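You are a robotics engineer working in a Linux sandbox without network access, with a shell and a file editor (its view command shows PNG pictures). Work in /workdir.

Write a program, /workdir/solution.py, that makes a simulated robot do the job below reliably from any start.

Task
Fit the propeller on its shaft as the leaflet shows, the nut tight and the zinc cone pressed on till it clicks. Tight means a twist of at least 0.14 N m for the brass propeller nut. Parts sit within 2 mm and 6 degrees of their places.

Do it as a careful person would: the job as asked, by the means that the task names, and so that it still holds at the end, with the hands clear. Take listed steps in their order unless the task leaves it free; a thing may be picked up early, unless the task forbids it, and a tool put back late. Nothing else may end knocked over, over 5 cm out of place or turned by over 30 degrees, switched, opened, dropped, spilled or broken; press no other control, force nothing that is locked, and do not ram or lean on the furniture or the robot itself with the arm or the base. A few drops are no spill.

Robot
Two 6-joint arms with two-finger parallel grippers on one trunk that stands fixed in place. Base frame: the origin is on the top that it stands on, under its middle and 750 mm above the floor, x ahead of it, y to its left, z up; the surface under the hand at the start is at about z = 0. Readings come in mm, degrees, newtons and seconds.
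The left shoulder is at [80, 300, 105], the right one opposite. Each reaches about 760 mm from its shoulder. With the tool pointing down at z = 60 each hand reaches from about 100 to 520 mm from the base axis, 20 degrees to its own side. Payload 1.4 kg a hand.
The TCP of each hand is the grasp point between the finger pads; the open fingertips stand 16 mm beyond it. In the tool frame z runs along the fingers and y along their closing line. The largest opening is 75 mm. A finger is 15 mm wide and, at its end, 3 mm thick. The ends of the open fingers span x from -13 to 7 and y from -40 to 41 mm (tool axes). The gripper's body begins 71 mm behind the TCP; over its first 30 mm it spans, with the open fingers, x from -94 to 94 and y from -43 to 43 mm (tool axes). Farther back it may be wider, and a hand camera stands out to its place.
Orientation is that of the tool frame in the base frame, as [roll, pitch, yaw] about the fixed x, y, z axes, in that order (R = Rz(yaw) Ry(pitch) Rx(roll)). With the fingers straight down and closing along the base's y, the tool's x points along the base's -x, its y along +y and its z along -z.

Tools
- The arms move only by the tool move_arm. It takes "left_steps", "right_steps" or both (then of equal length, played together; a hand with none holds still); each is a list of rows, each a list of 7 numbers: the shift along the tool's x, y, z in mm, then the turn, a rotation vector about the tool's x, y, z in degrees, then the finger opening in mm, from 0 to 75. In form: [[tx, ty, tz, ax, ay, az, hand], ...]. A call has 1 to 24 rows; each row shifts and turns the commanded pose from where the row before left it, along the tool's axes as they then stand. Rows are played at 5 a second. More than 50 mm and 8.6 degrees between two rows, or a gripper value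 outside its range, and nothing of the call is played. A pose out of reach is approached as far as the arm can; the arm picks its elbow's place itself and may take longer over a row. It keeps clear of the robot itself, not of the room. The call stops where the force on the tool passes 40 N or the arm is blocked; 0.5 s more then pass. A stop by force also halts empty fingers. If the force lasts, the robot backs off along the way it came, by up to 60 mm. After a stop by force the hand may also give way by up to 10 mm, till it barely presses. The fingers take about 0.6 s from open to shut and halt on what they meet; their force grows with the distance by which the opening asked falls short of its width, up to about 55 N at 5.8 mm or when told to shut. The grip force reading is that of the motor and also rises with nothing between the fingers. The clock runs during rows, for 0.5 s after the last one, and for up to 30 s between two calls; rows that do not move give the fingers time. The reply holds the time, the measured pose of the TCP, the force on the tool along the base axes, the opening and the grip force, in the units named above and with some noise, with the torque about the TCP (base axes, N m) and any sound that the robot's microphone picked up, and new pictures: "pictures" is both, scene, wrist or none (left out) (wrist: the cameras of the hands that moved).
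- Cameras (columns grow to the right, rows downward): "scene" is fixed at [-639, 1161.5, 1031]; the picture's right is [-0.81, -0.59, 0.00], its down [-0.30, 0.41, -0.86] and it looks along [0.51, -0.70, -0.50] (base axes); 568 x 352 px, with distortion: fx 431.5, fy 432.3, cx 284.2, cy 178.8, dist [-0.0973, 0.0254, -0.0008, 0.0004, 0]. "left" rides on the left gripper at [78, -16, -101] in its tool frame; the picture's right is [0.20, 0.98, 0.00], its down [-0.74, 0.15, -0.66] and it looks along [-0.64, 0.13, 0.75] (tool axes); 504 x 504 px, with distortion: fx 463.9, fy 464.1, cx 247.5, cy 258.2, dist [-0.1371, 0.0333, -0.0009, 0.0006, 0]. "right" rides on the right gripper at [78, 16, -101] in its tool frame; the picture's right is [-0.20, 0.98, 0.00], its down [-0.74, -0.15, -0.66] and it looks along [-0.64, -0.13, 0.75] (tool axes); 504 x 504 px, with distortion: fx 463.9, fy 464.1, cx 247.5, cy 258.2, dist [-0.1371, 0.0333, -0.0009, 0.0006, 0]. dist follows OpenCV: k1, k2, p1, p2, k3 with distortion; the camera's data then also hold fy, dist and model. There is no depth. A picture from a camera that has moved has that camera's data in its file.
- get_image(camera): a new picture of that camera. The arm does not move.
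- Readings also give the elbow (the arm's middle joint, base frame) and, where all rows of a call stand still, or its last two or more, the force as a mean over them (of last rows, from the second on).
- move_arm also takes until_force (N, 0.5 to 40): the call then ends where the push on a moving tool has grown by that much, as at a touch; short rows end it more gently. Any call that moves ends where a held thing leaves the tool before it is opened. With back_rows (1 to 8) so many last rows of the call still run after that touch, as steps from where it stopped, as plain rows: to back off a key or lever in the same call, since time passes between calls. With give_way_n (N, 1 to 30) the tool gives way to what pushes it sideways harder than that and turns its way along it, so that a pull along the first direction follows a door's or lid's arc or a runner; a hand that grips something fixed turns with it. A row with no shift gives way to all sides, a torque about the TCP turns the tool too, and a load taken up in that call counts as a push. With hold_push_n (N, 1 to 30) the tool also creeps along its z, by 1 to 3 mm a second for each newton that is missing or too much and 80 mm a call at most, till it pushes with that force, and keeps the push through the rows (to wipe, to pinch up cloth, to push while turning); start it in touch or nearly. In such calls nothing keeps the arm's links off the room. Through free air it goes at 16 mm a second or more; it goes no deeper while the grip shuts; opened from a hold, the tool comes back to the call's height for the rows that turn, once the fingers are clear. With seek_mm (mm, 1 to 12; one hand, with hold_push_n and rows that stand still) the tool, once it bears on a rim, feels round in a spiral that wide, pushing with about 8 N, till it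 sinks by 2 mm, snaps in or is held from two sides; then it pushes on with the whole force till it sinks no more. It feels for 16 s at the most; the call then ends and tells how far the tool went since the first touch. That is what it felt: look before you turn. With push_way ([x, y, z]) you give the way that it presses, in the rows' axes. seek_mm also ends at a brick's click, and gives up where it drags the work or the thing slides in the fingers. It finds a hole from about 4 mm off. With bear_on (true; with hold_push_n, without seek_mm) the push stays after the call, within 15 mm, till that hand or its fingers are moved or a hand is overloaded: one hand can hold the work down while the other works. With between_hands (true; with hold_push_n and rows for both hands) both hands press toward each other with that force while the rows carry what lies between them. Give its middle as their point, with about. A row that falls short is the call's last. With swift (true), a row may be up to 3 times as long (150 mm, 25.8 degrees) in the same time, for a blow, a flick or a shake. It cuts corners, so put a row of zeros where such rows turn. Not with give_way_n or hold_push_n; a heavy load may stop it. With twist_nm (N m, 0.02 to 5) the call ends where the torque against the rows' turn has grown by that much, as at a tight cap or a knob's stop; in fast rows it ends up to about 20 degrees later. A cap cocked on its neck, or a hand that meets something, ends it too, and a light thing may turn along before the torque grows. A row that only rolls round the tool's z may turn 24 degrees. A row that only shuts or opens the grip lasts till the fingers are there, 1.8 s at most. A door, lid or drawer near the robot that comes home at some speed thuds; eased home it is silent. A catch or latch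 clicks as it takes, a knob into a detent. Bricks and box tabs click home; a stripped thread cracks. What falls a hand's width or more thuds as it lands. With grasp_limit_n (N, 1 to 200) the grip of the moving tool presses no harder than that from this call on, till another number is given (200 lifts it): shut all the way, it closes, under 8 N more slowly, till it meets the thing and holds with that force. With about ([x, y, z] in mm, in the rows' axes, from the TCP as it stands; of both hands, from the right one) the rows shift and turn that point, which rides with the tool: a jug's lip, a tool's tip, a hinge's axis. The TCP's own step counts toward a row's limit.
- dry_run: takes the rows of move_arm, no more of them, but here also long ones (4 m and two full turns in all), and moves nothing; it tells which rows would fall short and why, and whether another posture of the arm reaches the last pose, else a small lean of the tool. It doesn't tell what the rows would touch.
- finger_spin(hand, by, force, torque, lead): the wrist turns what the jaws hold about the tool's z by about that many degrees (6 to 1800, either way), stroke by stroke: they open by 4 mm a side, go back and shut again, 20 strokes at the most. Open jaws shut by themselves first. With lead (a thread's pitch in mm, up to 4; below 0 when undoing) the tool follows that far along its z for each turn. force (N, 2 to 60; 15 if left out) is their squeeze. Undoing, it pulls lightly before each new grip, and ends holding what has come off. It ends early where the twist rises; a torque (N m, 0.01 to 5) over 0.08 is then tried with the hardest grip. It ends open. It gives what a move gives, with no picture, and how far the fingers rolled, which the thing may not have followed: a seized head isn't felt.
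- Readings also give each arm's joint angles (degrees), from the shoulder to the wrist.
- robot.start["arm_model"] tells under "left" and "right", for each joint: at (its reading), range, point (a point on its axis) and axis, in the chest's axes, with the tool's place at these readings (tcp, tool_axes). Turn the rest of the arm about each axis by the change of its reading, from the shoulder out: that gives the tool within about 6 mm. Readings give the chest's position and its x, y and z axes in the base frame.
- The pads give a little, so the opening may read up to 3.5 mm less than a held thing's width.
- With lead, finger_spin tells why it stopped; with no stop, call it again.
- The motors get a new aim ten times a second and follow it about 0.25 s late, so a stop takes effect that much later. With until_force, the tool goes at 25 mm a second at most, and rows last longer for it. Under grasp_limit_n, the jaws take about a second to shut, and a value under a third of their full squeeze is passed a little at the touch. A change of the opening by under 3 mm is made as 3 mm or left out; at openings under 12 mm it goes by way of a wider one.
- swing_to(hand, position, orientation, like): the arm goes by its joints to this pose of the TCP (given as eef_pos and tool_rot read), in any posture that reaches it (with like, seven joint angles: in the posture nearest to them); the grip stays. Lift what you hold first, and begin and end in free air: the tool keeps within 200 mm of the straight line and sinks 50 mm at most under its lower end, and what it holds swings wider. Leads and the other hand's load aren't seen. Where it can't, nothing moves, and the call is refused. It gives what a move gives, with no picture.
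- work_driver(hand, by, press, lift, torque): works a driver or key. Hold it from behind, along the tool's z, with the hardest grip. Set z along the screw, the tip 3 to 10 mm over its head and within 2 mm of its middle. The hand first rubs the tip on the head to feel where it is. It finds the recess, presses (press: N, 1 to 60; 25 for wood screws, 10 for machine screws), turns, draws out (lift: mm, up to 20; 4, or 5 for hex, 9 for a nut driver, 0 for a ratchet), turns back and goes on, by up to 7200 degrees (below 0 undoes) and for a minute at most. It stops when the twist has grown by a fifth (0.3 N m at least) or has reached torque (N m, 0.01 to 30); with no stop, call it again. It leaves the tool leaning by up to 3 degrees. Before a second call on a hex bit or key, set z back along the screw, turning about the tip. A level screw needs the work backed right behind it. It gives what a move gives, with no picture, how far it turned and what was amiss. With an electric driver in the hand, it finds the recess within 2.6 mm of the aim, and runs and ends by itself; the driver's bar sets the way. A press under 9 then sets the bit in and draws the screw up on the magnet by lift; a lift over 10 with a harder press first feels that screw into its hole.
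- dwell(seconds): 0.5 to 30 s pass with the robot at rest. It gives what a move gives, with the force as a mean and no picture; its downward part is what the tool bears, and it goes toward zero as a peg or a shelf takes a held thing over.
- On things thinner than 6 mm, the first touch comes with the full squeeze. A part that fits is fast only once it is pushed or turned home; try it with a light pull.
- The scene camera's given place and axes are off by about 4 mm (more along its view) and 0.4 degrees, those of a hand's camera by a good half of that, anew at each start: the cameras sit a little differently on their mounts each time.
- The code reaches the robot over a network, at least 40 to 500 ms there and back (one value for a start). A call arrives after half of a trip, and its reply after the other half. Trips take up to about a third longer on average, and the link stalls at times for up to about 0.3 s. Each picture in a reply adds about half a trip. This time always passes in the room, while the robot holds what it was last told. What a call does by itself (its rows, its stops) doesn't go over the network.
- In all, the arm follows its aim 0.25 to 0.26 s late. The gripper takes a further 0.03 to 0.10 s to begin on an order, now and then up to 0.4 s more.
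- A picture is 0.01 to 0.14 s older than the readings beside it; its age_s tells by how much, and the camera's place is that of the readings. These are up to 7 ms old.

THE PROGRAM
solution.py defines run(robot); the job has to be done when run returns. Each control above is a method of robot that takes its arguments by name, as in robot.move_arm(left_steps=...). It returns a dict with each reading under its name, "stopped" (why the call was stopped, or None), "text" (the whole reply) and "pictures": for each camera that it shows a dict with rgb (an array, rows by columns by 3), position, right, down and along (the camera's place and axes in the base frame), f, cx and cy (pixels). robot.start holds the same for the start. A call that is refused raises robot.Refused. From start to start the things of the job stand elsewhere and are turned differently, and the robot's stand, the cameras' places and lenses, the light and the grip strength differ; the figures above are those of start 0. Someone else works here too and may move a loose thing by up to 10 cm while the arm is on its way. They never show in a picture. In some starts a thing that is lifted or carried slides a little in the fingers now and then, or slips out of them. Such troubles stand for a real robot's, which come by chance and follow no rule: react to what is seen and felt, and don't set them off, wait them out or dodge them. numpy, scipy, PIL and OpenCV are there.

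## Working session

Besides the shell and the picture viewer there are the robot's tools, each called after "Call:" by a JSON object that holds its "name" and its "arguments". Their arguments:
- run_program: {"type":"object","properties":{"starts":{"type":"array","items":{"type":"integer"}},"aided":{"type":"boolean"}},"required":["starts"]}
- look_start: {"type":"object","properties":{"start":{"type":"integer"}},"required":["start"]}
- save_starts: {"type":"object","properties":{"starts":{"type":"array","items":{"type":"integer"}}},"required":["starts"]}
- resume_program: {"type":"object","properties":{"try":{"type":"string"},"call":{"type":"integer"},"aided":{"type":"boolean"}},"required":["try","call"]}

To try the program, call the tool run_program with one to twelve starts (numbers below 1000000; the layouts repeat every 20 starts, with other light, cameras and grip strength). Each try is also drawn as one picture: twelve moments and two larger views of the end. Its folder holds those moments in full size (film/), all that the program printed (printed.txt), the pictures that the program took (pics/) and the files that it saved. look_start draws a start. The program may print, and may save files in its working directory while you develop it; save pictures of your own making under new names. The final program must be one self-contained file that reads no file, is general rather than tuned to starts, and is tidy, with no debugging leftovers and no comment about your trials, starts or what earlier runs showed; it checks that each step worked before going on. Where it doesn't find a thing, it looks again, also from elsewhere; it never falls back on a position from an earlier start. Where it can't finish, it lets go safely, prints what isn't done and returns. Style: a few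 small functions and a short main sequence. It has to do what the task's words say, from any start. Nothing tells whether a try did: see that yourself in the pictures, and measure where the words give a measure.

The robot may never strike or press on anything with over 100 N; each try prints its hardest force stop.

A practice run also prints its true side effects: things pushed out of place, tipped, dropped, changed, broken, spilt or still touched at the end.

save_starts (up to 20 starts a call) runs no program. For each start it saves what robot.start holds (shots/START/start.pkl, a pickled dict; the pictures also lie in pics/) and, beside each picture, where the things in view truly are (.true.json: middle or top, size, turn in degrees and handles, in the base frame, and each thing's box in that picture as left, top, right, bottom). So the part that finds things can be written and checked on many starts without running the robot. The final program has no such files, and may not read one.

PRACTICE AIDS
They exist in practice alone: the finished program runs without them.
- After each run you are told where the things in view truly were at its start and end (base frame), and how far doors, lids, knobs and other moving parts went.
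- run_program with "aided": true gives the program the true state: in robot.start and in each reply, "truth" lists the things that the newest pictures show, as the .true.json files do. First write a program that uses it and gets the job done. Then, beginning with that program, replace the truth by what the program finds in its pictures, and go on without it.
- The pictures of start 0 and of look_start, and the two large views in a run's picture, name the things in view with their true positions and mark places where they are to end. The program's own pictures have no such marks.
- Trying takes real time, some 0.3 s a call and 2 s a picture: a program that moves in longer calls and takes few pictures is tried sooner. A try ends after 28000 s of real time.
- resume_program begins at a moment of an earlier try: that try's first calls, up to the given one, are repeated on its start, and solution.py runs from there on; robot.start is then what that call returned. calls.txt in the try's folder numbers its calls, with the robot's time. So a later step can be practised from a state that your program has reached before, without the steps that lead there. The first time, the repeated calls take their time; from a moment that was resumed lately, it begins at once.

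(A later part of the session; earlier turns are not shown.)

```bash
cd /workdir && ls && ls runs | tail -20 && wc -l src/*.py && cat build.sh final.sh && cat dev/drop.py && cat dev/rec.py
```

```text
__pycache__
build.sh
dev
final.sh
pics
runs
shots
solution.py
src
start0
023_start17
023_start19
023_start3
023_start6
024_start17
025_start13
025_start16
025_start17
025_start6
025_start8
026_start0
026_start1
026_start11
026_start18
026_start4
026_start7
027_start15
027_start2
027_start4
027_start7
  180 src/a_geom.py
  212 src/b_view.py
  141 src/c_arm.py
   86 src/d_plan.py
   69 src/e_find.py
  119 src/f_parts.py
  164 src/g_bench.py
  204 src/h_take.py
  231 src/i_fit.py
   53 src/j_job.py
 1459 total
#!/bin/bash
# usage: build.sh extra files
cd /workdir; cat src/[a-y]_*.py "$@" > solution.py; python3 -m py_compile solution.py && wc -l solution.py
#!/bin/bash
cd /workdir; cat src/[a-y]_*.py | grep -v '#DEV$' > solution.py; python3 -m py_compile solution.py && wc -l solution.py


# ---- stress test: lets each part fall once on its way
DROPPED = {}
_go = Bench.go
def go_and_drop(self, arm, hand, part=None, hold=None):
    rng = DROPPED.setdefault('rng', np.random.default_rng(int(abs(self.stand.T[0, 3]) * 1000)))
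    if part is None or DROPPED.get(part.name, 0) >= 1:
        return _go(self, arm, hand, part, hold)
    DROPPED[part.name] = DROPPED.get(part.name, 0) + 1
    play = arm.play
    def dropping(rows, **options):
        if len(rows) < 5: return play(rows, **options)
        k = int(rng.integers(0, max(1, min(len(rows), 24) * .75)))
        rows = rows[:k] + [r[:6] + [min(75, part.width + 10.)] for r in rows[k:k + 3]]
        arm.play = play
        play(rows); arm.opening = part.opening; log('   DROP', part.name, k, arm.pose()[:3, 3])
        raise Trouble('test drop')
    arm.play = dropping
    try: _go(self, arm, hand, part, hold)
    finally: arm.play = play
Bench.go = go_and_drop
_tighten = tighten


# ---- development recorder
import pickle, time, sys
def log(*a): print(*a, file=open('log.txt', 'a'))
np.set_printoptions(suppress=True, linewidth=200, precision=1)
class Rec:
    def __init__(s, robot):
        s.r = robot; s.start = robot.start; s.Refused = robot.Refused; s.n = 0; s.calls = [s.strip(robot.start)]; s.last = robot.start
    def strip(s, r):
        r = dict(r); r['pictures'] = {k: {a: b for a, b in v.items() if a != 'rgb'} for k, v in (r.get('pictures') or {}).items()}; return r
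    def __getattr__(s, name):
        def f(**kw):
            r = getattr(s.r, name)(**kw); s.n += 1; s.last = r; s.calls.append(s.strip(r))
            side = 'left' if 'left_steps' in kw or kw.get('hand') == 'left' else 'right'
            rows = np.array(kw.get(side + '_steps', [[0] * 7]))
            if name != 'dry_run':
                log(f'  #{s.n} t{r["t"]} {side[0]} n{len(rows)} d{rows[:, :6].sum(0)} w{rows[-1, 6]:.0f}', {k: v for k, v in kw.items() if 'steps' not in k}, '->', r[side + '_eef_pos'], 'F', r[side + '_contact_force'], 'M', r[side + '_ft_torque'], 'w', r[side + '_gripper_width'], 'g', r[side + '_grip_force'], '|'.join(l for l in r['text'].split('\n') if not l.startswith(('left', 'right', 'chest', 't:', 'truth'))), {k: v for k, v in r.items() if not k.startswith(('left', 'right', 'chest')) and k not in ('t', 'truth', 'text', 'stopped', 'pictures')} or '')
            return r
        return f
    def save(s, **extra): pickle.dump(dict(calls=s.calls, **extra), open('log.pkl', 'wb'))
def truth(r, name):
    for t in r.get('truth', []):
        if name in t['name']: return t
KEY={'thrust washer':'thrust','sleeve':'sleeve','spacer':'spacer','lock washer':'lock w','nut':'propeller nut','cone':'cone','propeller':'white prop'}
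STATES=[]; NOTES=[]; POSES=[]; TRUE={}
def note(view, model, T):
    if view.arm is not None: NOTES.append((id(view), view, view.pixel(apply(T, view.outline(model, T)[0])), view.arm.robot.n if hasattr(view.arm.robot,'n') else 0)); POSES.append((NOTES[-1][3], view.arm.side, sys._getframe(1).f_code.co_name, getattr(sys._getframe(1).f_locals.get('part'), 'name', ''), T.copy()))
def true_offset(r, part):
    t = truth(r, KEY[part.name]); s = truth(r, 'shaft stand')
    if s: TRUE['stand'] = s
    s = TRUE.get('stand')
    if t and s: return f"{np.array(t['centre']) - [*s['centre'][:2], part.height / 2]} tilt {t['tilt']} yaw {t['yaw']}"
def save_notes():
    out = {}
    for i, view, px, n in NOTES: out.setdefault(i, [n, view.arm.side, []])[2].append(px.astype(np.float32))
    return list(out.values())
def state_of(bench):
    return dict(n=bench.robot.n, arms=[(a.offsets, a.mount, a.cast, a.opening) for a in bench.arms], poses=[None if t.T is None else t.T.copy() for t in (bench.stand, bench.leaflet, *bench.boards.values(), *bench.parts)], fitted=[p.fitted for p in bench.parts], lost=[p.lost for p in bench.parts], out=[a.side for a in bench.out])
def restore(robot, st):
    global find_mount, colour_cast
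    find_mount = lambda *a: None; colour_cast = lambda *a: None
    robot.start = dict(robot.start); robot.start['pictures'] = {'left': {'rgb': 0}, 'right': {'rgb': 0}}
    bench = Bench(robot); bench.unseen = []; robot.n = st["n"]; robot.calls = robot.calls[:1] + [dict(pictures={})] * st["n"]
    for a, v in zip(bench.arms, st['arms']): a.offsets, a.mount, a.cast, a.opening = v
    for t, T in zip((bench.stand, bench.leaflet, *bench.boards.values(), *bench.parts), st['poses']): t.T = T
    for p, f in zip(bench.parts, st['fitted']): p.fitted = f
    for p, f in zip(bench.parts, st['lost']): p.lost = f
    bench.out = {a for a in bench.arms if a.side in st['out']}
    return bench
```

```bash
cd /workdir && cat src/a_geom.py src/b_view.py src/c_arm.py
```

```text
"""Fits the propeller: washer, propeller, sleeve, spacer, lock washer, nut and cone, in that order.

Lengths are in mm, angles in degrees; a pose is a 4 x 4 matrix in the base frame.
"""
from functools import cached_property
from itertools import product

import cv2
import numpy as np
from numpy.linalg import inv, norm
from scipy.optimize import least_squares
from scipy.spatial.transform import Rotation

RANDOM = np.random.default_rng(1)


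class Trouble(Exception):
    """A step did not work."""


# ---------------------------------------------------------------- poses

def pose(shift=(0, 0, 0), turn=(0, 0, 0)):
    """Pose (or array of poses) from a shift and a rotation vector."""
    shift, turn = np.broadcast_arrays(np.asarray(shift, float), np.asarray(turn, float))
    T = np.zeros(shift.shape[:-1] + (4, 4))
    R = Rotation.from_rotvec(np.radians(turn).reshape(-1, 3)).as_matrix()
    T[..., :3, :3] = R.reshape(T.shape[:-2] + (3, 3))
    T[..., :3, 3], T[..., 3, 3] = shift, 1
    return T


def spin(axis, angle):
    return pose(turn=np.multiply.outer(angle, np.eye(3)["xyz".index(axis)]))


def up(height):
    return pose(np.multiply.outer(height, [0, 0, 1]))


def parts_of(T):
    """Shift and rotation vector of a pose, as six numbers."""
    turn = Rotation.from_matrix(T[..., :3, :3].reshape(-1, 3, 3)).as_rotvec(degrees=True)
    return np.concatenate([T[..., :3, 3], turn.reshape(T.shape[:-2] + (3,))], -1)


def apply(T, points):
    return np.asarray(points, float) @ np.swapaxes(T[..., :3, :3], -1, -2) + T[..., None, :3, 3]


def unit(v):
    return v / (norm(v, axis=-1, keepdims=True) + 1e-12)


def tilt_of(T):
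    return np.degrees(np.arccos(np.clip(T[..., 2, 2], -1, 1)))


def yaw_of(T):
    """The turn about z, going by the y axis."""
    return np.degrees(np.arctan2(-T[..., 0, 1], T[..., 1, 1]))


def grid(*axes):
    return np.stack(np.meshgrid(*axes, indexing="ij"), -1).reshape(-1, len(axes)).astype(float)


def along(corners, step):
    """Points about `step` apart on a broken line, and the line's direction at each."""
    corners = np.asarray(corners, float)
    legs = np.diff(corners, axis=0)
    ends = np.r_[0, np.cumsum(norm(legs, axis=1))]
    count = max(1, round(ends[-1] / step))
    s = (np.arange(count) + .5) * ends[-1] / count
    leg = np.searchsorted(ends, s) - 1
    return corners[leg] + unit(legs)[leg] * (s - ends[leg])[:, None], unit(legs)[leg]


# ---------------------------------------------------------------- shapes

class Body:
    """A round or many-sided solid (or hole) about z, given by (height, radius) pairs and placed by `at`."""

    def __init__(self, profile, sides=0, hole=False, at=np.eye(4), longer=0, step=1.5, drawn=True):
        profile = np.array(profile, float)
        self.z, self.r = profile.T
        self.sides, self.hole, self.at, self.longer, self.step, self.drawn = sides, hole, at, longer, step, drawn
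        self.back = None if np.allclose(at, np.eye(4)) else inv(at)
        self.wall, self.wall_way = along(profile, .2)
        sharp = np.r_[True, np.abs(np.diff(np.arctan2(np.diff(self.r), np.diff(self.z)))) > .45, True]
        lines = [self.loop(z, r) for z, r in profile[sharp] if r > 2]
        if sides:
            lines += list(np.stack([self.loop(z, r)[1:] for z, r in profile], 1))
        self.creases = [along(line, step) for line in lines]

    def moved(self, T, drawn=True):
        return Body(np.c_[self.z, self.r], self.sides, self.hole, T @ self.at, self.longer, self.step, self.drawn and drawn)

    def loop(self, z, r):
        count = self.sides or 72
        a = (np.arange(count + 1) + .5) * 2 * np.pi / count
        r = r / np.cos(np.pi / count)
        return apply(self.at, np.c_[r * np.cos(a), r * np.sin(a) + self.longer * np.sign(np.sin(a)), 0 * a + z])

    def surface(self, step, inset=0):
        return np.vstack([along(self.loop(z, max(r - inset, .1)), step)[0]
                          for z, r in self.wall[np.linspace(0, len(self.wall) - 1, 2 + int(len(self.wall) / 5 / step), dtype=int)]])

    def gap(self, points):
        """About how far the points lie outside; below zero inside."""
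        points = points if self.back is None else apply(self.back, points)
        x, y, z = np.abs(points[..., 0]), np.abs(points[..., 1]), points[..., 2]
        if self.sides == 4:
            r = np.maximum(x, y - self.longer)
        else:
            r = np.maximum(x, .5 * x + .866 * y) if self.sides else np.sqrt(x * x + y * y)
        return np.maximum(r - np.interp(z, self.z, self.r), np.maximum(self.z[0] - z, z - self.z[-1]))

    def edges(self, eye):
        """Points and directions of the creases and of the outline as seen from `eye`."""
        if self.sides or self.hole:
            return self.creases
        (z, r), (dz, dr), e = self.wall.T, self.wall_way.T, apply(inv(self.at), [eye])[0]
        c = (r + dr / dz * (e[2] - z)) / np.hypot(e[0], e[1])
        z, r, dz, dr, c = (v[np.abs(c) < 1] for v in (z, r, dz, dr, c))
        found = list(self.creases)
        for side in (1, -1):
            a = np.arctan2(e[1], e[0]) + side * np.arccos(c)
            points = np.c_[r * np.cos(a), r * np.sin(a), z]
            ways = unit(np.cross(np.c_[dz * np.cos(a), dz * np.sin(a), -dr], e - points))
            length = np.cumsum(norm(np.diff(points, axis=0, prepend=points[:1]), axis=1))
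            kept = np.diff(np.round(length / self.step), prepend=0) > 0
            found.append((apply(self.at, points[kept]), ways[kept] @ self.at[:3, :3].T))
        return found


def gap_to(model, points):
    gap = np.inf
    for body in model:
        gap = np.maximum(gap, -body.gap(points)) if body.hole else np.minimum(gap, body.gap(points))
    return gap


def outline(model, eye):
    """The edges of a model that can be seen from `eye`, a point in the model's frame."""
    points, ways = (np.vstack(v) for v in zip(*[edge for body in model if body.drawn for edge in body.edges(eye)]))
    sight = points[:, None] + unit(eye - points)[:, None] * np.geomspace(.7, np.ptp(points), 36)[:, None]
    seen = gap_to(model, sight).min(1) > -.2
    return points[seen], ways[seen]


def rod(radius, low, high, sides=0, **options):
    return Body([(low, radius), (high, radius)], sides, **options)


def disc(radius, low, high):
    """A disc whose rims are a little rounded."""
    return Body([(low + .2, radius - .3), (low + 1.1, radius), (high - 1.1, radius), (high - .2, radius - .3)])


def ring(outer, height, inner, chamfer):
    bore = [(0, inner + chamfer), (chamfer, inner), (height - chamfer, inner), (height, inner + chamfer)]
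    return [disc(outer, 0, height), Body(bore, hole=True)]


SHAFT = Body([(47.6, 8), (124, 8), (126.2, 5.9), (158.6, 5.9), (160, 4.8)])
STAND = [rod(80, 0, 12.1, 4, longer=-10, step=4), Body([(12.1, 40.7), (18.1, 40.7), (21.9, 33.3), (43.4, 28.6)], step=2.5),
         rod(12.4, 43.4, 47.6), SHAFT,
         *[rod(8.8, 12.1, 13.2, at=pose(at), step=3) for at in grid([-63.2, 63.2], [-53, 53], [0])]]
BOARD = [rod(130, 0, 9, 4, longer=-10, step=4)]
PEGS = {"left": [rod(7, 9, 21, at=pose([10, 0, 0]))],
        "right": [rod(6, 9, 17, at=pose([70, 70, 0])), rod(6, 9, 17, at=pose([70, -70, 0])), rod(10, 9, 22, at=pose([-30, 70, 0]))]}
LEAFLET = [rod(141, -3, 0, 4, longer=69, step=6, at=pose([-48, 0, 132.5], [0, -70, 0]))]
DOME = np.sin(np.radians(np.arange(0, 90, 1.5)))
CONE = [Body([(0, 16.15), *zip(10 + 22.3 * DOME, 16.15 * (1 - DOME ** 2) ** .65)]), Body([(0, 7.5), (1.3, 6.2), (18, 6.2)], hole=True)]
NUT = [rod(12.72, 0, 12, 6), rod(6.2, 0, 12, hole=True)]
SLEEVE = [Body([(0, 9.4), (3, 11.6), (44.5, 11.6)], 4), disc(20, 44.2, 53.1), rod(9.1, 0, 2, 4, hole=True),
          Body([(0, 8.4), (52, 8.4), (53.1, 9.5)], hole=True)]
PROPELLER = [rod(27.6, 10, 56), rod(12.4, 10, 56, 4, hole=True),
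             *[rod(38, -1, 1, at=spin("z", a) @ pose([60, 0, 24], [24, 11, 0]), drawn=False) for a in (37, 157, 277)]]


# ---------------------------------------------------------------- pictures

# Sections of a finger in the tool frame: z, least x, greatest x, inner and outer y beyond half the opening.
FINGER = np.array([[16, -4.9, 6, 0, 2.76], [2.6, -17, 6, 0, 5.16], [-10.9, -29.5, 6, .86, 7.57],
                   [-19.5, -37.2, 6, 1.38, 11], [-47, -62, 6, 3.1, 22.6], [-60, -72, 6, 3.5, 24]])
MOUNTS = {1: pose([78, -16, -100], [-34.35, -27.96, 74.7]), -1: pose([78, 16, -100], [-29.53, -36.25, 96.82])}
BLIND_ROW = 430
# Colours as log(red / green) and log(blue / green).
COLOURS = {"table": [(-.21, .05)], "wood": [(.195, -.37), (.1, -.29), (.27, -.52)],
           "blue": [(-.22, .19), (-.38, .28), (-.11, .16)], "grey": [(-.06, .02), (.02, -.08)],
           "brass": [(.24, -.75), (.07, -.55), (.4, -1.3)], "orange": [(.5, -.38), (.72, -.7), (.85, -1.2)]}


def chroma(rgb):
    logs = np.log(cv2.GaussianBlur(rgb, (0, 0), 1).astype(np.float32) + 6)
    return logs[..., [0, 2]] - logs[..., 1:2]


def colour_cast(rgb):
    """How far a camera's colours are off, going by the table and the boards."""
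    offsets = np.vstack([chroma(rgb)[:300:3, ::3].reshape(-1, 2) - COLOURS[name][0] for name in ("table", "wood")])
    casts = grid(*2 * [np.arange(-.15, .151, .01)])
    return max(casts, key=lambda cast: np.exp(-((offsets - cast) ** 2).sum(1) / .03 ** 2).sum())


def finger_corners(opening):
    """Corners by finger, section and corner."""
    z, far, near, inner, outer = FINGER.T
    corners = np.stack([np.c_[x, y + opening / 2, z] for x, y in
                        ((far, inner), (near, inner), (near, outer), (far, outer))], 1)
    return np.stack([corners, corners * [1, -1, 1]])


def finger_edges(opening, step, sections=len(FINGER)):
    lines = []
    for finger in finger_corners(opening)[:, :sections]:
        lines += [*np.swapaxes(finger, 0, 1), finger[0, [0, 1, 2, 3, 0]]]
    return [np.vstack(v) for v in zip(*[along(line, step) for line in lines])]


class View:
    """A picture from a hand's camera."""

    def __init__(self, picture, arm=None):
        self.rgb, self.arm = picture["rgb"], arm
        self.K = np.array([[picture["f"], 0, picture["cx"]], [0, picture["fy"], picture["cy"]], [0, 0, 1]])
        self.dist = np.array(picture["dist"], float)
        smooth = cv2.GaussianBlur(np.sqrt(self.rgb.astype(np.float32) + 8) * 16, (0, 0), .8)
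        self.slopes = [cv2.Sobel(smooth, -1, dx, 1 - dx, scale=1 / 8) for dx in (1, 0)]
        self.free = np.zeros(self.rgb.shape[:2], np.uint8)
        self.free[3:BLIND_ROW, 3:-3] = 1
        self.camera = np.eye(4)
        if arm:
            self.q = arm.now()
            self.place()
            hue = chroma(self.rgb) - arm.cast.astype(np.float32)
            self.colours = np.argmin([np.min([(hue[..., 0] - r) ** 2 + (hue[..., 1] - b) ** 2 for r, b in shades], 0)
                                      for shades in COLOURS.values()], 0).astype(np.uint8)
            fingers = self.finger_mask(float(arm.read("gripper_width")), arm.hand(self.q))
            self.free &= 1 - cv2.dilate(fingers, np.ones((7, 7)))

    def place(self):
        """Takes up the arm's latest calibration."""
        self.camera = inv(self.arm.hand(self.q) @ self.arm.mount)
        return self.camera

    def mask(self, colour):
        return (self.colours == list(COLOURS).index(colour)).astype(np.float32)

    def eye(self):
        return inv(self.camera)[:3, 3]

    def pixel(self, points):
        p = apply(self.camera, points)
        depth = np.maximum(p[..., 2], 1)
        x, y = p[..., 0] / depth, p[..., 1] / depth
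        k1, k2, p1, p2, _ = self.dist
        r2 = np.minimum(x * x + y * y, 1.5)
        scale = 1 + r2 * (k1 + r2 * k2) + 2 * (p1 * y + p2 * x)
        return np.stack([x * scale + p2 * r2, y * scale + p1 * r2], -1) * np.diag(self.K)[:2] + self.K[:2, 2]

    def ray(self, pixels):
        xy = cv2.undistortPoints(np.array(pixels, float).reshape(-1, 1, 2), self.K, self.dist)[:, 0]
        return unit(np.c_[xy, np.ones(len(xy))] @ self.camera[:3, :3])

    def on_level(self, pixels, height):
        rays = self.ray(pixels)
        return self.eye() + rays * (height - self.eye()[2]) / np.minimum(rays[:, 2:], -.01)

    def at(self, image, pixels):
        """Values of an image at pixels; zero where the view is blocked."""
        column, row = np.moveaxis(np.clip(np.round(pixels), 0, len(image) - 1).astype(int), -1, 0)
        return image[row, column] * self.free[row, column]

    def hull(self, points):
        return cv2.fillConvexPoly(np.zeros_like(self.free), cv2.convexHull(np.int32(self.pixel(points))), 1)

    def hide(self, points):
        """Leaves out what lies behind these points."""
        self.free &= 1 - cv2.dilate(self.hull(points), np.ones((5, 5)))

    def finger_mask(self, opening, hand):
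        mask = np.zeros_like(self.free)
        for finger in finger_corners(opening):
            for section in range(len(finger) - 1):
                cuts = np.linspace(finger[section], finger[section + 1], 4)
                for k in range(3):
                    pixels = self.pixel(apply(hand, cuts[k:k + 2].reshape(-1, 3)))
                    cv2.fillConvexPoly(mask, cv2.convexHull(np.int32(pixels * 16)), 1, 8, 4)
        return mask

    def edge(self, pixels, normals):
        """Contrast across the given normals."""
        where = pixels.astype(np.float32)
        gx, gy = (cv2.remap(g, where, None, cv2.INTER_CUBIC) for g in self.slopes)
        nx, ny = normals[..., :1], normals[..., 1:]
        contrast = norm(gx * nx + gy * ny, axis=-1) - norm(gx * ny - gy * nx, axis=-1)
        return np.maximum(contrast, 0) * self.at(self.free, pixels)

    @cached_property
    def contrasts(self):
        """How clear an edge there is at or beside each pixel, for eight directions."""
        (gx, gy), angles = self.slopes, np.arange(8) * np.pi / 8
        across = np.array([norm(gx * np.float32(np.cos(a)) + gy * np.float32(np.sin(a)), axis=-1) for a in angles])
        across = np.maximum(across - np.roll(across, 4, 0), 0) * self.free
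        return np.array([cv2.dilate(np.uint8(255 * g / (g + 6)), np.ones((2, 2))) for g in across])

    def trace(self, T, points, ways):
        """Pixels of edge points, and the edges' normals in the picture."""
        pixels = self.pixel(apply(T, points))
        way = unit(self.pixel(apply(T, points + .2 * ways)) - pixels)
        return pixels, way[:, ::-1] * [-1, 1]

    def nearest_edges(self, pixels, normals, reach):
        """Distance along each normal to a nearby edge in the picture, and how clear that edge is."""
        offsets = np.arange(-reach - .5, reach + .6, .5)
        g = self.edge(pixels[:, None] + offsets[:, None] * normals[:, None], normals[:, None])
        mid = g[:, 1:-1]
        merit = (mid >= g[:, :-2]) * (mid > g[:, 2:]) * mid / (mid + 6) * np.exp(-(offsets[1:-1] / reach) ** 2)
        i, j = np.arange(len(g)), merit.argmax(1)
        a, b, c = g[i, j], g[i, j + 1], g[i, j + 2]
        distance = offsets[j + 1] + np.clip(.25 * (a - c) / np.minimum(a - 2 * b + c, -1e-6), -.5, .5)
        return distance, (merit[i, j] > 0) * b * b / (b * b + 16)

    def outline(self, model, T):
        points, ways = outline(model, apply(inv(T), [self.eye()])[0])
        free = self.at(self.free, self.pixel(apply(T, points))) > 0
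        return points[free], ways[free]


def pull(view, edges, T, reach):
    """For each edge point: how it moves across its edge with the pose, how far off it lies, and how clear that is."""
    pixels, normals = view.trace(T, *edges)
    moved = view.pixel(apply(T, edges[0] + .05 * np.eye(3)[:, None]))
    slope = ((moved - pixels) * normals).sum(-1).T / .05
    return np.c_[slope, np.radians(np.cross(edges[0], slope))], *view.nearest_edges(pixels, normals, reach)


def align(edges, T, prior, sigma, reaches, axes=np.eye(4)):
    """Draws edges, given by view, onto those of the pictures.

    `sigma` is how far they may leave `prior`, along and about `axes`.
    Gives the pose, the share of the edges that match, and the information matrix.
    """
    scaled = np.kron(np.eye(2), axes[:3, :3].T @ T[:3, :3]) / np.array(sigma, float)[:, None]
    weight = scaled.T @ scaled
    views = [view for view in edges if len(edges[view][0]) >= 12]
    if not views:
        return T, 0., weight
    for reach in reaches:
        J, distance, clear = map(np.concatenate, zip(*[pull(view, edges[view], T, reach) for view in views]))
        back, step = parts_of(inv(T) @ prior), np.zeros(6)
        for scale in (1, .5, .25, .2):
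            w = clear / (1 + ((distance - J @ step) / max(.5, reach * scale)) ** 2) ** 2
            info = J.T @ (J * w[:, None]) + weight
            step = np.linalg.solve(info, J.T @ (w * distance) + weight @ back)
        T = T @ pose(step[:3], step[3:])
    return T, float(np.mean(clear * np.exp(-(distance - J @ step) ** 2))), info


def fit(views, model, T, sigma, reaches=((6, 4, 3), (3, 2, 2)), axes=np.eye(4)):
    prior = T
    for stage in reaches:
        T, score, info = align({view: view.outline(model, T) for view in views}, T, prior, sigma, stage, axes)
    return T, score, info


def snap(view, model, T, radius):
    """Shifts a model across the picture, by up to `radius` mm, to where its edges match best."""
    pixels, normals = view.trace(T, *view.outline(model, T))
    if len(pixels) < 12:
        return T, 0.
    middle, distance = pixels.mean(0), norm(T[:3, 3] - view.eye())
    shifts = grid(*2 * [np.arange(-10, 11) * radius * view.K[0, 0] / distance / 10])
    column, row = np.clip(np.round(pixels + shifts[:, None]), 0, len(view.rgb) - 1).astype(int).T
    way = np.round(np.arctan2(normals[:, 1], normals[:, 0]) * 8 / np.pi).astype(int) % 8
    scores = view.contrasts[way[:, None], row, column].sum(0) / len(pixels) / 255
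    rays = view.ray([middle, middle + shifts[scores.argmax()]])
    return pose(distance * (rays[1] - rays[0])) @ T, scores.max()


def find_mount(picture, sign):
    """The camera's pose on the hand, from where the open fingers show."""
    view, hand = View(picture), inv(MOUNTS[sign])
    points, ways = finger_edges(OPEN, 1.2, sections=4)
    for reaches in ((16, 12, 8), (5, 3, 2, 2)):
        mask, (pixels, normals) = view.finger_mask(OPEN, hand), view.trace(hand, points, ways)
        rim = view.at(mask, pixels + 1.5 * normals) != view.at(mask, pixels - 1.5 * normals)
        hand = align({view: (points[rim], ways[rim])}, hand, inv(MOUNTS[sign]), (4, 4, 4, .2, .2, .2), reaches)[0]
    return inv(hand)


# ---------------------------------------------------------------- the arms

UPPER_ARM, FOREARM, WRIST = 264, 252.2, 74
SHOULDER, ELBOW_BEND = (20, 105), 13.75
WRIST_TO_TCP = pose([44, 0, 166.3])
TCP_TO_PADS = pose([2.7, 0, -3.8])
LOWEST, HIGHEST = np.array([[-140, -80, 25, -85, -80, -113], [140, 112, 168, 85, 80, 113]])
JOINT_SPREAD = np.array([1.7, .8, .8, 1.7, 1.7, 2.2])
OPEN, PINCH = 75, np.array([.5, 0, 12])


def tool(place, yaw=0, pitch=0):
    """A hand at `place`, its fingers raised by `pitch` from straight down toward the direction `yaw`."""
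    return pose(place) @ spin("z", yaw) @ spin("y", 180 - np.asarray(pitch))


def joints_of(T, base):
    """Joint angles for poses of the TCP; NaN where the arm is too short."""
    wrist = (T @ inv(WRIST_TO_TCP))[..., :3, 3] - base
    swing = np.arctan2(wrist[..., 1], wrist[..., 0])
    R = spin("z", -np.degrees(swing)) @ T
    slope = np.arctan2(R[..., 0, 2], R[..., 2, 2]) % (2 * np.pi)
    out = np.hypot(wrist[..., 0], wrist[..., 1]) - SHOULDER[0] - WRIST * np.sin(slope)
    high = wrist[..., 2] - SHOULDER[1] - WRIST * np.cos(slope)
    cos = (out ** 2 + high ** 2 - UPPER_ARM ** 2 - FOREARM ** 2) / (2 * UPPER_ARM * FOREARM)
    bend = np.arccos(np.where(np.abs(cos) <= 1, cos, np.nan))
    lean = np.arctan2(out, high) - np.arctan2(FOREARM * np.sin(bend), UPPER_ARM + FOREARM * np.cos(bend))
    bend = bend + np.radians(ELBOW_BEND)
    side, roll = -np.arcsin(np.clip(R[..., 1, 2], -1, 1)), np.arctan2(R[..., 1, 0], R[..., 1, 1])
    return np.degrees(np.stack([swing, lean, bend, slope - lean - bend, side, roll], -1))


def links_of(q, base):
    """Frames of the elbow, the forearm's end and the TCP for joint angles."""
    q = np.moveaxis(q, -1, 0)
    shoulder = pose(base) @ spin("z", q[0]) @ pose([SHOULDER[0], 0, SHOULDER[1]])
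    elbow = shoulder @ spin("y", q[1]) @ up(UPPER_ARM)
    end = elbow @ spin("y", q[2] - ELBOW_BEND) @ up(FOREARM)
    wrist = end @ spin("y", q[3] + ELBOW_BEND) @ up(WRIST)
    return elbow, end, wrist @ spin("x", q[4]) @ spin("z", q[5]) @ WRIST_TO_TCP


def rows_through(poses, opening):
    return [[*map(float, row), float(opening)] for row in parts_of(inv(poses[:-1]) @ poses[1:])]


class Arm:
    """One arm. Its poses are those of the real fingers: the readings, corrected by the joints' offsets."""

    def __init__(self, robot, side):
        self.robot, self.side, self.reply = robot, side, robot.start
        self.sign = 1 if side == "left" else -1
        self.base = np.array([60, 300 * self.sign, 0.])
        self.offsets, self.opening, self.heard, self.failed = np.zeros(6), OPEN, "", []
        self.mount = find_mount(robot.start["pictures"][side], self.sign)
        self.cast = colour_cast(robot.start["pictures"][side]["rgb"])

    def read(self, name):
        return np.array(self.reply[f"{self.side}_{name}"], float)

    def reading(self):
        turn = Rotation.from_euler("xyz", self.read("tool_rot"), degrees=True)
        return pose(self.read("eef_pos"), turn.as_rotvec(degrees=True))

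    def joints(self, T):
        return joints_of(T @ inv(TCP_TO_PADS), self.base) - self.offsets

    def hand(self, q):
        return links_of(q + self.offsets, self.base)[2] @ TCP_TO_PADS

    def now(self):
        return joints_of(self.reading(), self.base)

    def pose(self):
        return self.hand(self.now())

    def spare(self, T):
        """Degrees left to the nearest joint limit; below zero out of reach."""
        q = self.joints(T)
        return np.nan_to_num(np.minimum(q - LOWEST, HIGHEST - q).min(-1), nan=-99)

    def bearing(self, point):
        return np.degrees(np.arctan2(*(point - self.base)[1::-1]))

    def holding(self):
        return self.opening == 0 and self.read("gripper_width") > 10

    def play(self, rows, **options):
        """Plays rows. False if they end at a force or twist that was asked for; any other stop is trouble."""
        for first in range(0, len(rows), 24):
            self.reply = self.robot.move_arm(**{self.side + "_steps": rows[first:first + 24]}, **options)
            self.heard += self.reply.get("heard") or ""
            if self.reply["stopped"]:
                if "asked" not in self.reply["stopped"]:
                    raise Trouble(self.reply["stopped"])
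                return False
        return True

    def follow(self, path, speed=35, **options):
        """Moves along joint angles, `speed` mm a row at most."""
        path = np.vstack([self.now(), path])
        if np.isnan(path).any():
            raise Trouble("a move is out of reach")
        steps = parts_of(inv(self.hand(path[:-1])) @ self.hand(path[1:]))
        length = np.r_[0, np.cumsum(np.maximum(norm(steps[:, :3], axis=1) / speed, norm(steps[:, 3:], axis=1) / 7))]
        at = np.linspace(0, length[-1], int(length[-1]) + 2)
        path = np.stack([np.interp(at, length, q) for q in path.T], 1)
        return self.play(rows_through(links_of(path, self.base)[2], self.opening), **options)

    def slide(self, T, speed=20, **options):
        """Moves the fingers in a straight line."""
        here = self.pose()
        way = parts_of(inv(here) @ T) * np.linspace(0, 1, 9)[1:, None]
        return self.follow(self.joints(here @ pose(way[:, :3], way[:, 3:])), speed, **options)

    def sink(self, depth, speed, force):
        """Goes straight down, or until the push has grown by `force`."""
        return self.slide(up(-depth) @ self.pose(), speed, until_force=force)

    def approach(self, T):
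        """Comes down to a pose exactly. Each try ends the same way, so that the joints' friction acts alike."""
        goal = self.joints(T)
        back = self.joints(up(4) @ T) - goal
        back += np.sign(back) * np.maximum([.3, 0, 0, .8, .8, .8] - np.abs(back), 0)
        self.slide(up(4) @ T)
        for _ in range(4):
            path = np.array([self.now(), goal + back, goal + back, goal + back / 2, goal])
            self.play(rows_through(links_of(path, self.base)[2], self.opening))
            if norm(apply(self.pose(), [PINCH]) - apply(T, [PINCH])) < .4:
                return

    def fingers(self, opening):
        self.opening = opening
        self.play([[0, 0, 0, 0, 0, 0, float(opening)]])
        return float(self.read("gripper_width"))

    def look(self):
        self.play([[0, 0, 0, 0, 0, 0, float(self.opening)]], pictures="wrist")
        return View(self.reply["pictures"][self.side], self)
```

```bash
cd /workdir && cat src/d_plan.py src/e_find.py src/f_parts.py
```

```text
# ---------------------------------------------------------------- keeping clear

class Thing:
    """Something on the bench: how it looks, the room it takes, and its pose once that is known."""

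    def __init__(self, name, model, colour=None, solid=None, T=None, margin=0):
        self.name, self.model, self.colour, self.T, self.margin = name, model, colour, T, margin
        self.solid = [body for body in solid or model if not body.hole]
        self.skin = np.vstack([body.surface(max(5, body.r.max() / 4)) for body in self.solid])


def hand_balls(arm, opening):
    """Centres and radii of balls that fill the hand, in the tool frame."""
    corners = finger_corners(opening)
    cuts = np.concatenate([corners, (corners[:, 1:] + corners[:, :-1]) / 2], 1)
    groups = [(np.linspace(cuts[:, :, [0, 3]], cuts[:, :, [1, 2]], 4).reshape(-1, 3), 0),
              (grid(np.linspace(-94, 8, 11), np.linspace(-56, 56, 5), [-66]), 8),
              (grid([-78, -44, -10], [-42, 0, 42], [-90]), 18),
              (grid([-44], [0], [-120, -145]), 36), (grid([-44], [0], [-170]), 52),
              (apply(arm.mount, grid([-19, 0, 19], [-19, 0, 19], [-21, -2])), 7),
              (np.linspace(arm.mount[:3, 3] - [0, 0, 20], [-5, 0, -150], 5), 9)]
    return np.vstack([g[0] for g in groups]), np.concatenate([np.full(len(c), r) for c, r in groups])


def clearance(centres, radii, things):
    """Least gap between each set of balls and the things; counted up to 30 mm."""
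    radii = np.broadcast_to(radii, centres.shape[:-1])
    bottoms = centres[..., 2] - radii
    gaps = np.full(bottoms.shape, 30.)
    for thing in things:
        if thing.T is not None:
            low = bottoms < apply(thing.T, thing.skin)[:, 2].max() + 30
            gap = gap_to(thing.solid, apply(inv(thing.T), centres[low])) - radii[low] - thing.margin
            gaps[low] = np.minimum(gaps[low], gap)
    return gaps.min(-1)


def room(arm, q, things, opening=None, load=None):
    """Clearance of the arm at joint angles q; `load` holds points of what it carries."""
    centres, radii = hand_balls(arm, opening or max(arm.opening, arm.read("gripper_width")))
    if load is not None:
        centres, radii = np.vstack([centres, load]), np.r_[radii, np.zeros(len(load))]
    elbow, end, _ = links_of(q, arm.base)
    forearm = np.linspace(elbow[..., :3, 3], end[..., :3, 3], 5, axis=-2)
    return clearance(np.concatenate([apply(arm.hand(q), centres), forearm], -2), np.r_[radii, np.full(5, 42)], things)


def route(arm, goal, things, load=None):
    """A smooth path of joint angles to the goal that keeps clear of things."""
    ends = np.array([arm.now(), arm.joints(goal)])
    straight = np.linspace(*ends, 4)
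    length = norm(np.diff(apply(arm.hand(straight), [[0, 0, 0], [80, 0, -100]]), axis=0), axis=-1).sum(0).max()
    t = np.linspace(0, 1, int(length / 16) + 6)[:, None]
    blend = np.c_[(1 - t) ** 3, 3 * t * (1 - t) ** 2, 3 * t * t * (1 - t), t ** 3]
    first, last = room(arm, ends, things, load=load)
    wanted = np.minimum(np.minimum(first + .15 * length * t, last + .15 * length * (1 - t)), 22)[:, 0] - 2
    best, tries = straight, straight[None]
    for spread in np.geomspace(25, 6, 14):
        lack = np.maximum(wanted - room(arm, blend @ tries, things, load=load), 0)
        k = (lack.max(1) + lack.mean(1) + .02 * norm(tries - straight, axis=(1, 2))).argmin()
        best, worst = tries[k], lack[k].max()
        if worst < 1:
            break
        tries = np.repeat(best[None], 30, 0)
        tries[1:, 1:3] = np.clip(best[1:3] + spread * RANDOM.normal(size=(29, 2, 6)), LOWEST, HIGHEST)
    if worst > 10:
        raise Trouble(f"there is no free way for the {arm.side} hand")
    return blend @ best


def travel(arm, goal, things, load=None):
    arm.follow(route(arm, goal, things, load))


def viewpoints(arm, target, things, distance, yaw, pitch):
    """Hand poses that show the target, those nearest to the wish first."""
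    sights = unit(np.array([[0, -.12, 1], [0, -.36, 1], [.3, -.32, 1], [-.3, -.32, 1]]))
    yaws, pitches, scale, sight = grid(np.arange(-135, 136, 15), np.arange(-30, 46, 5), [.85, 1, 1.2, 1.45, 1.8], range(4)).T
    hands = tool([0, 0, 0], arm.bearing(target) + yaws, pitches)
    hands[:, :3, 3] = target - apply(hands @ arm.mount, (distance * scale[:, None] * sights[sight.astype(int)])[:, None])[:, 0]
    cost = np.abs(yaws - yaw) / 30 + np.abs(pitches - pitch) / 12 + 6 * np.abs(np.log(scale)) + 2 * (sight > 0)
    hands = hands[np.argsort(cost)]
    hands = hands[arm.spare(hands) > 2][:300]
    return hands[room(arm, arm.joints(hands), things) > 20]


# ---------------------------------------------------------------- finding the large things

WORK_AREA = np.arange(70, 580, 2.), np.arange(-560, 561, 2.)


def spots(view, colour, size, level):
    """Places at the height `level` where a patch of about that size has the colour, the clearest first."""
    points = grid(*WORK_AREA, [level])
    patch = view.at(view.mask(colour), view.pixel(points)).reshape(len(WORK_AREA[0]), -1)
    merit = cv2.GaussianBlur(patch, (0, 0), size / 6) - cv2.GaussianBlur(patch, (0, 0), size / 3)
    peak = ((merit == cv2.dilate(merit, np.ones((int(size / 3),) * 2))) & (merit > .1)).ravel()
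    return points[peak][np.argsort(-merit.ravel()[peak])]


def nudged(T, x):
    """Poses shifted and turned about their own origin, along the base axes."""
    return pose(T[:3, 3] + x[..., :3], x[..., 3:]) @ pose(-T[:3, 3]) @ T


def hunt(views, thing, T, spread):
    """Moves a slab about until it covers its colour in the views and leaves as little of it outside as it can."""
    slab = thing.model[0]
    rims = [along(slab.loop(slab.z[-1], slab.r[0] + out), 22)[0] for out in (-40, -18, -6, 6, 18, 40)]
    points, signs = np.vstack(rims), np.repeat([1, 1, 1, -1, -1, -1], [len(rim) for rim in rims])
    images = [2 * view.mask(thing.colour) - 1 for view in views]
    tries = RANDOM.normal(size=(1500, 6)) * spread
    for _ in range(9):
        placed = apply(nudged(T, tries), points)
        merit = sum(view.at(image + .6, view.pixel(placed)) @ signs for view, image in zip(views, images))
        best = tries[np.argsort(((tries / spread) ** 2).sum(1) - merit)[:30]]
        tries = RANDOM.multivariate_normal(best.mean(0), 1.5 * np.cov(best.T), 300)
    return nudged(T, best.mean(0))


def sight(view, thing, guesses, trust):
    """A measurement of where a thing stands before the camera, with its weights; None if it doesn't show."""
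    fits = [fit([view], thing.model, T, (12, 12, 12, 5, 5, 5), ((14, 10, 8), (6, 4, 3), (3, 2, 2))) for T in guesses]
    T, score, info = max(fits, key=lambda f: f[1], default=(None, 0, None))
    if score > .53:
        spread = inv(info) / trust + np.diag([.6, .6, .6, .15, .15, .15]) ** 2
        return view, thing, view.camera @ T, inv(np.linalg.cholesky(spread))


def sight_stand(view, stand):
    """Works in a picture whose pose is still some degrees off."""
    guesses = [hunt([view], stand, pose(spot - [0, 0, 12], [0, 0, yaw]), (30, 30, 15, 3, 3, 20))
               for spot in spots(view, stand.colour, 220, 12)[:1] for yaw in range(0, 180, 30)]
    return sight(view, stand, guesses + ([] if stand.T is None else [stand.T]), .25)


def calibrate(arms, sights):
    """Fits the joints' offsets, and the places of the things that lie flat on the table, to the measurements."""
    firsts = {thing: inv(view.camera) @ seen for view, thing, seen, _ in sights[::-1]}

    def misfit(x):
        for arm, offsets in zip(arms, x[:12].reshape(2, 6)):
            arm.offsets = offsets
        for thing, (px, py, yaw) in zip(firsts, x[12:].reshape(-1, 3)):
            thing.T = pose([px, py, 0], [0, 0, yaw])
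        errors = [arm.offsets / JOINT_SPREAD for arm in arms]
        for view, thing, seen, weights in sights:
            error = inv(seen) @ view.place() @ thing.T
            errors.append(weights @ parts_of(error if error[0, 0] > 0 else error @ spin("z", 180)))
        return np.concatenate(errors)

    start = np.concatenate([arm.offsets for arm in arms] + [parts_of(T)[[0, 1, 5]] for T in firsts.values()])
    misfit(least_squares(misfit, start, loss="soft_l1", max_nfev=15).x)


# ---------------------------------------------------------------- finding the parts

class Part(Thing):
    """A part to be fitted.

    `seat` is the height of its foot on the shaft. It is `width` wide where it is best pinched: at the height `grip`,
    with the fingers raised by `pitch`, or by `steepest` at most. It may be found at the `tilts`, and comes to stand if
    it is let go at a tilt under `topples`; `lying` is its tilt on its side. `period` is its symmetry.
    """

    def __init__(self, name, model, colour, seat, width, grip, pitch=30, steepest=45, tilts=(0, 25), topples=30,
                 lying=None, period=0, solid=None):
        super().__init__(name, model, colour, solid, margin=3)
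        self.seat, self.width, self.grip, self.pitch, self.steepest = seat, width, grip, pitch, steepest
        self.topples, self.lying, self.period = topples, lying, period
        self.height = max(body.z[-1] for body in model)
        self.opening = min(width + 16, OPEN)
        self.face = np.vstack([body.surface(3, 1) for body in model if not body.hole])
        self.rests = [spin("z", way) @ spin("y", tilt) @ spin("z", yaw) for tilt in tilts
                      for way in (range(0, 360, 30) if tilt % 180 else [0]) for yaw in np.arange(0, period or 1, 22.5)]
        self.lost, self.home, self.fitted = True, False, False

    def lowest(self, T):
        return apply(T, self.skin)[..., 2].min(-1)

    def centre(self, T=None):
        return ((self.T if T is None else T) @ up(self.height / 2))[..., :3, 3]

    def seen_at(self, T):
        """Takes note of its pose; one that is nearly upright is taken as upright."""
        if tilt_of(T) < 9:
            T = pose(self.centre(T)) @ spin("z", yaw_of(T)) @ up(-self.height / 2)
        self.T, self.lost = T, False


def make_parts():
    return [Part("thrust washer", ring(19.4, 9, 8.85, 1.5), "brass", 50, 38, 8, 40),
            Part("propeller", PROPELLER, "grey", 59, 56, 50, tilts=[0], topples=5, period=360,
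                 solid=[rod(28, 0, 56), rod(98, 4, 39)]),
            Part("sleeve", SLEEVE, "orange", 71, 40, 50.5, 35, 55, (0, 20, 55, 80, 180), topples=6, lying=79, period=90),
            Part("spacer", ring(15.2, 8, 8.8, 1.2), "grey", 124, 30, 7.5),
            Part("lock washer", ring(15.92, 2.5, 6.4, .9), "grey", 132, 32, 2.5),
            Part("nut", NUT, "brass", 134.5, 25, 9, tilts=(0, 30), period=60),
            Part("cone", CONE, "grey", 148, 32, 8, tilts=(0, 25, 122), topples=42, lying=122)]


def best_of(scored):
    return max(scored, key=lambda pair: pair[1])


def edge_match(view, model, T):
    """Share of a model's edges that the picture shows, with all directions counting alike."""
    pixels, normals = view.trace(T, *view.outline(model, T))
    if len(pixels) < 12:
        return 0.
    distance, clear = view.nearest_edges(pixels, normals, 2)
    way = (np.arctan2(normals[:, 1], normals[:, 0]) * 6 / np.pi % 6).astype(int) % 6
    counts = np.bincount(way, minlength=6)
    shares = np.bincount(way, clear * np.exp(-(distance / 1.2) ** 2), 6) / (counts + 1)
    return shares.sum() / max((counts > 1).sum(), 4)


def colour_match(view, part, T):
    """Shares of the part's face and of a band round it that have its colour, and the share of it that is in view."""
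    pixels, hull = view.pixel(apply(T, part.face)), view.hull(apply(T, part.face))
    band = (cv2.dilate(hull, np.ones((21, 21))) - cv2.dilate(hull, np.ones((9, 9)))) & view.free
    mask, shown = view.mask(part.colour), view.at(view.free, pixels).mean()
    return view.at(mask, pixels).mean() / (shown + 1e-6), (mask * band).sum() / (band.sum() + 1), shown


def judge(view, part, T):
    """How well a part lying at this pose explains the picture, from 0 to 1."""
    inside, outside, shown = colour_match(view, part, T)
    colour = np.clip(.5 + inside, 0, 1) * (1 - .6 * outside)
    return edge_match(view, part.model, T) * colour * min(1, shown / .8)


def recognise(view, part, spot):
    """Poses in which the part fits the patch at `spot`, with their scores."""
    pixel, guesses = view.pixel([spot]), []
    for rest in part.rests:
        rest = pose(-apply(rest, part.face).mean(0)) @ rest
        place = view.on_level(pixel, (9 if rest[2, 2] > .99 else 2) - part.lowest(rest))[0]
        guesses.append(snap(view, part.model, pose(place) @ rest, .35 * part.width))
    guesses = guesses[:1] + sorted(guesses[1:], key=lambda guess: -guess[1])[:6]
    fits = [fit([view], part.model, T, (8, 8, 5, 8, 8, 15))[0] for T, _ in guesses]
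    aloft = [max(0, part.lowest(T) - 18, -part.lowest(T)) for T in fits]
    return [(T, judge(view, part, T) * np.exp(-(a / 14) ** 2)) for T, a in zip(fits, aloft)]


def examine(first, second, part):
    """Settles how a part lies from two views; gives its score."""
    guesses, scored = [(part.T, second, first)], []
    for one, other in (first, second), (second, first):
        guesses += [(T, other, one) for T, score in recognise(one, part, part.centre()) if score > .25]
    for guess, one, other in guesses:
        T = fit([one], part.model, snap(one, part.model, guess, 9)[0], (4, 4, 4, 8, 8, 10))[0]
        U = fit([other], part.model, snap(other, part.model, T, 6)[0], (3, 3, 3, 3, 3, 4))[0]
        scored.append((T if one is second else U, np.sqrt(judge(one, part, T) * judge(other, part, U))))
    T, score = best_of(scored)
    log('   examine', part.name, part.centre(T), 'tilt %.0f score %.2f' % (tilt_of(T), score), sorted([(round(float(s), 2), round(tilt_of(U))) for U, s in scored])[::-1][1:4], 'true', [(t['centre'], t['tilt']) for t in [truth(second.arm.reply, KEY[part.name])] if t])  #DEV
    note(second, part.model, T)  #DEV
    part.seen_at(T)
    return score


def track(view, part, spread=6, least=.35):
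    """Finds a part again near where it was, and gives its score; if it isn't there, it counts as lost."""
    fits = [fit([view], part.model, guess, (spread, spread, spread, 5, 5, 8))[0]
            for guess in (part.T, snap(view, part.model, part.T, 2 * spread)[0])]
    T, score = best_of([(T, judge(view, part, T)) for T in fits])
    log('   track', part.name, part.centre(T), 'tilt %.0f score %.2f' % (tilt_of(T), score))  #DEV
    note(view, part.model, T)  #DEV
    part.lost = score < least
    if not part.lost:
        part.seen_at(T)
    return score
```

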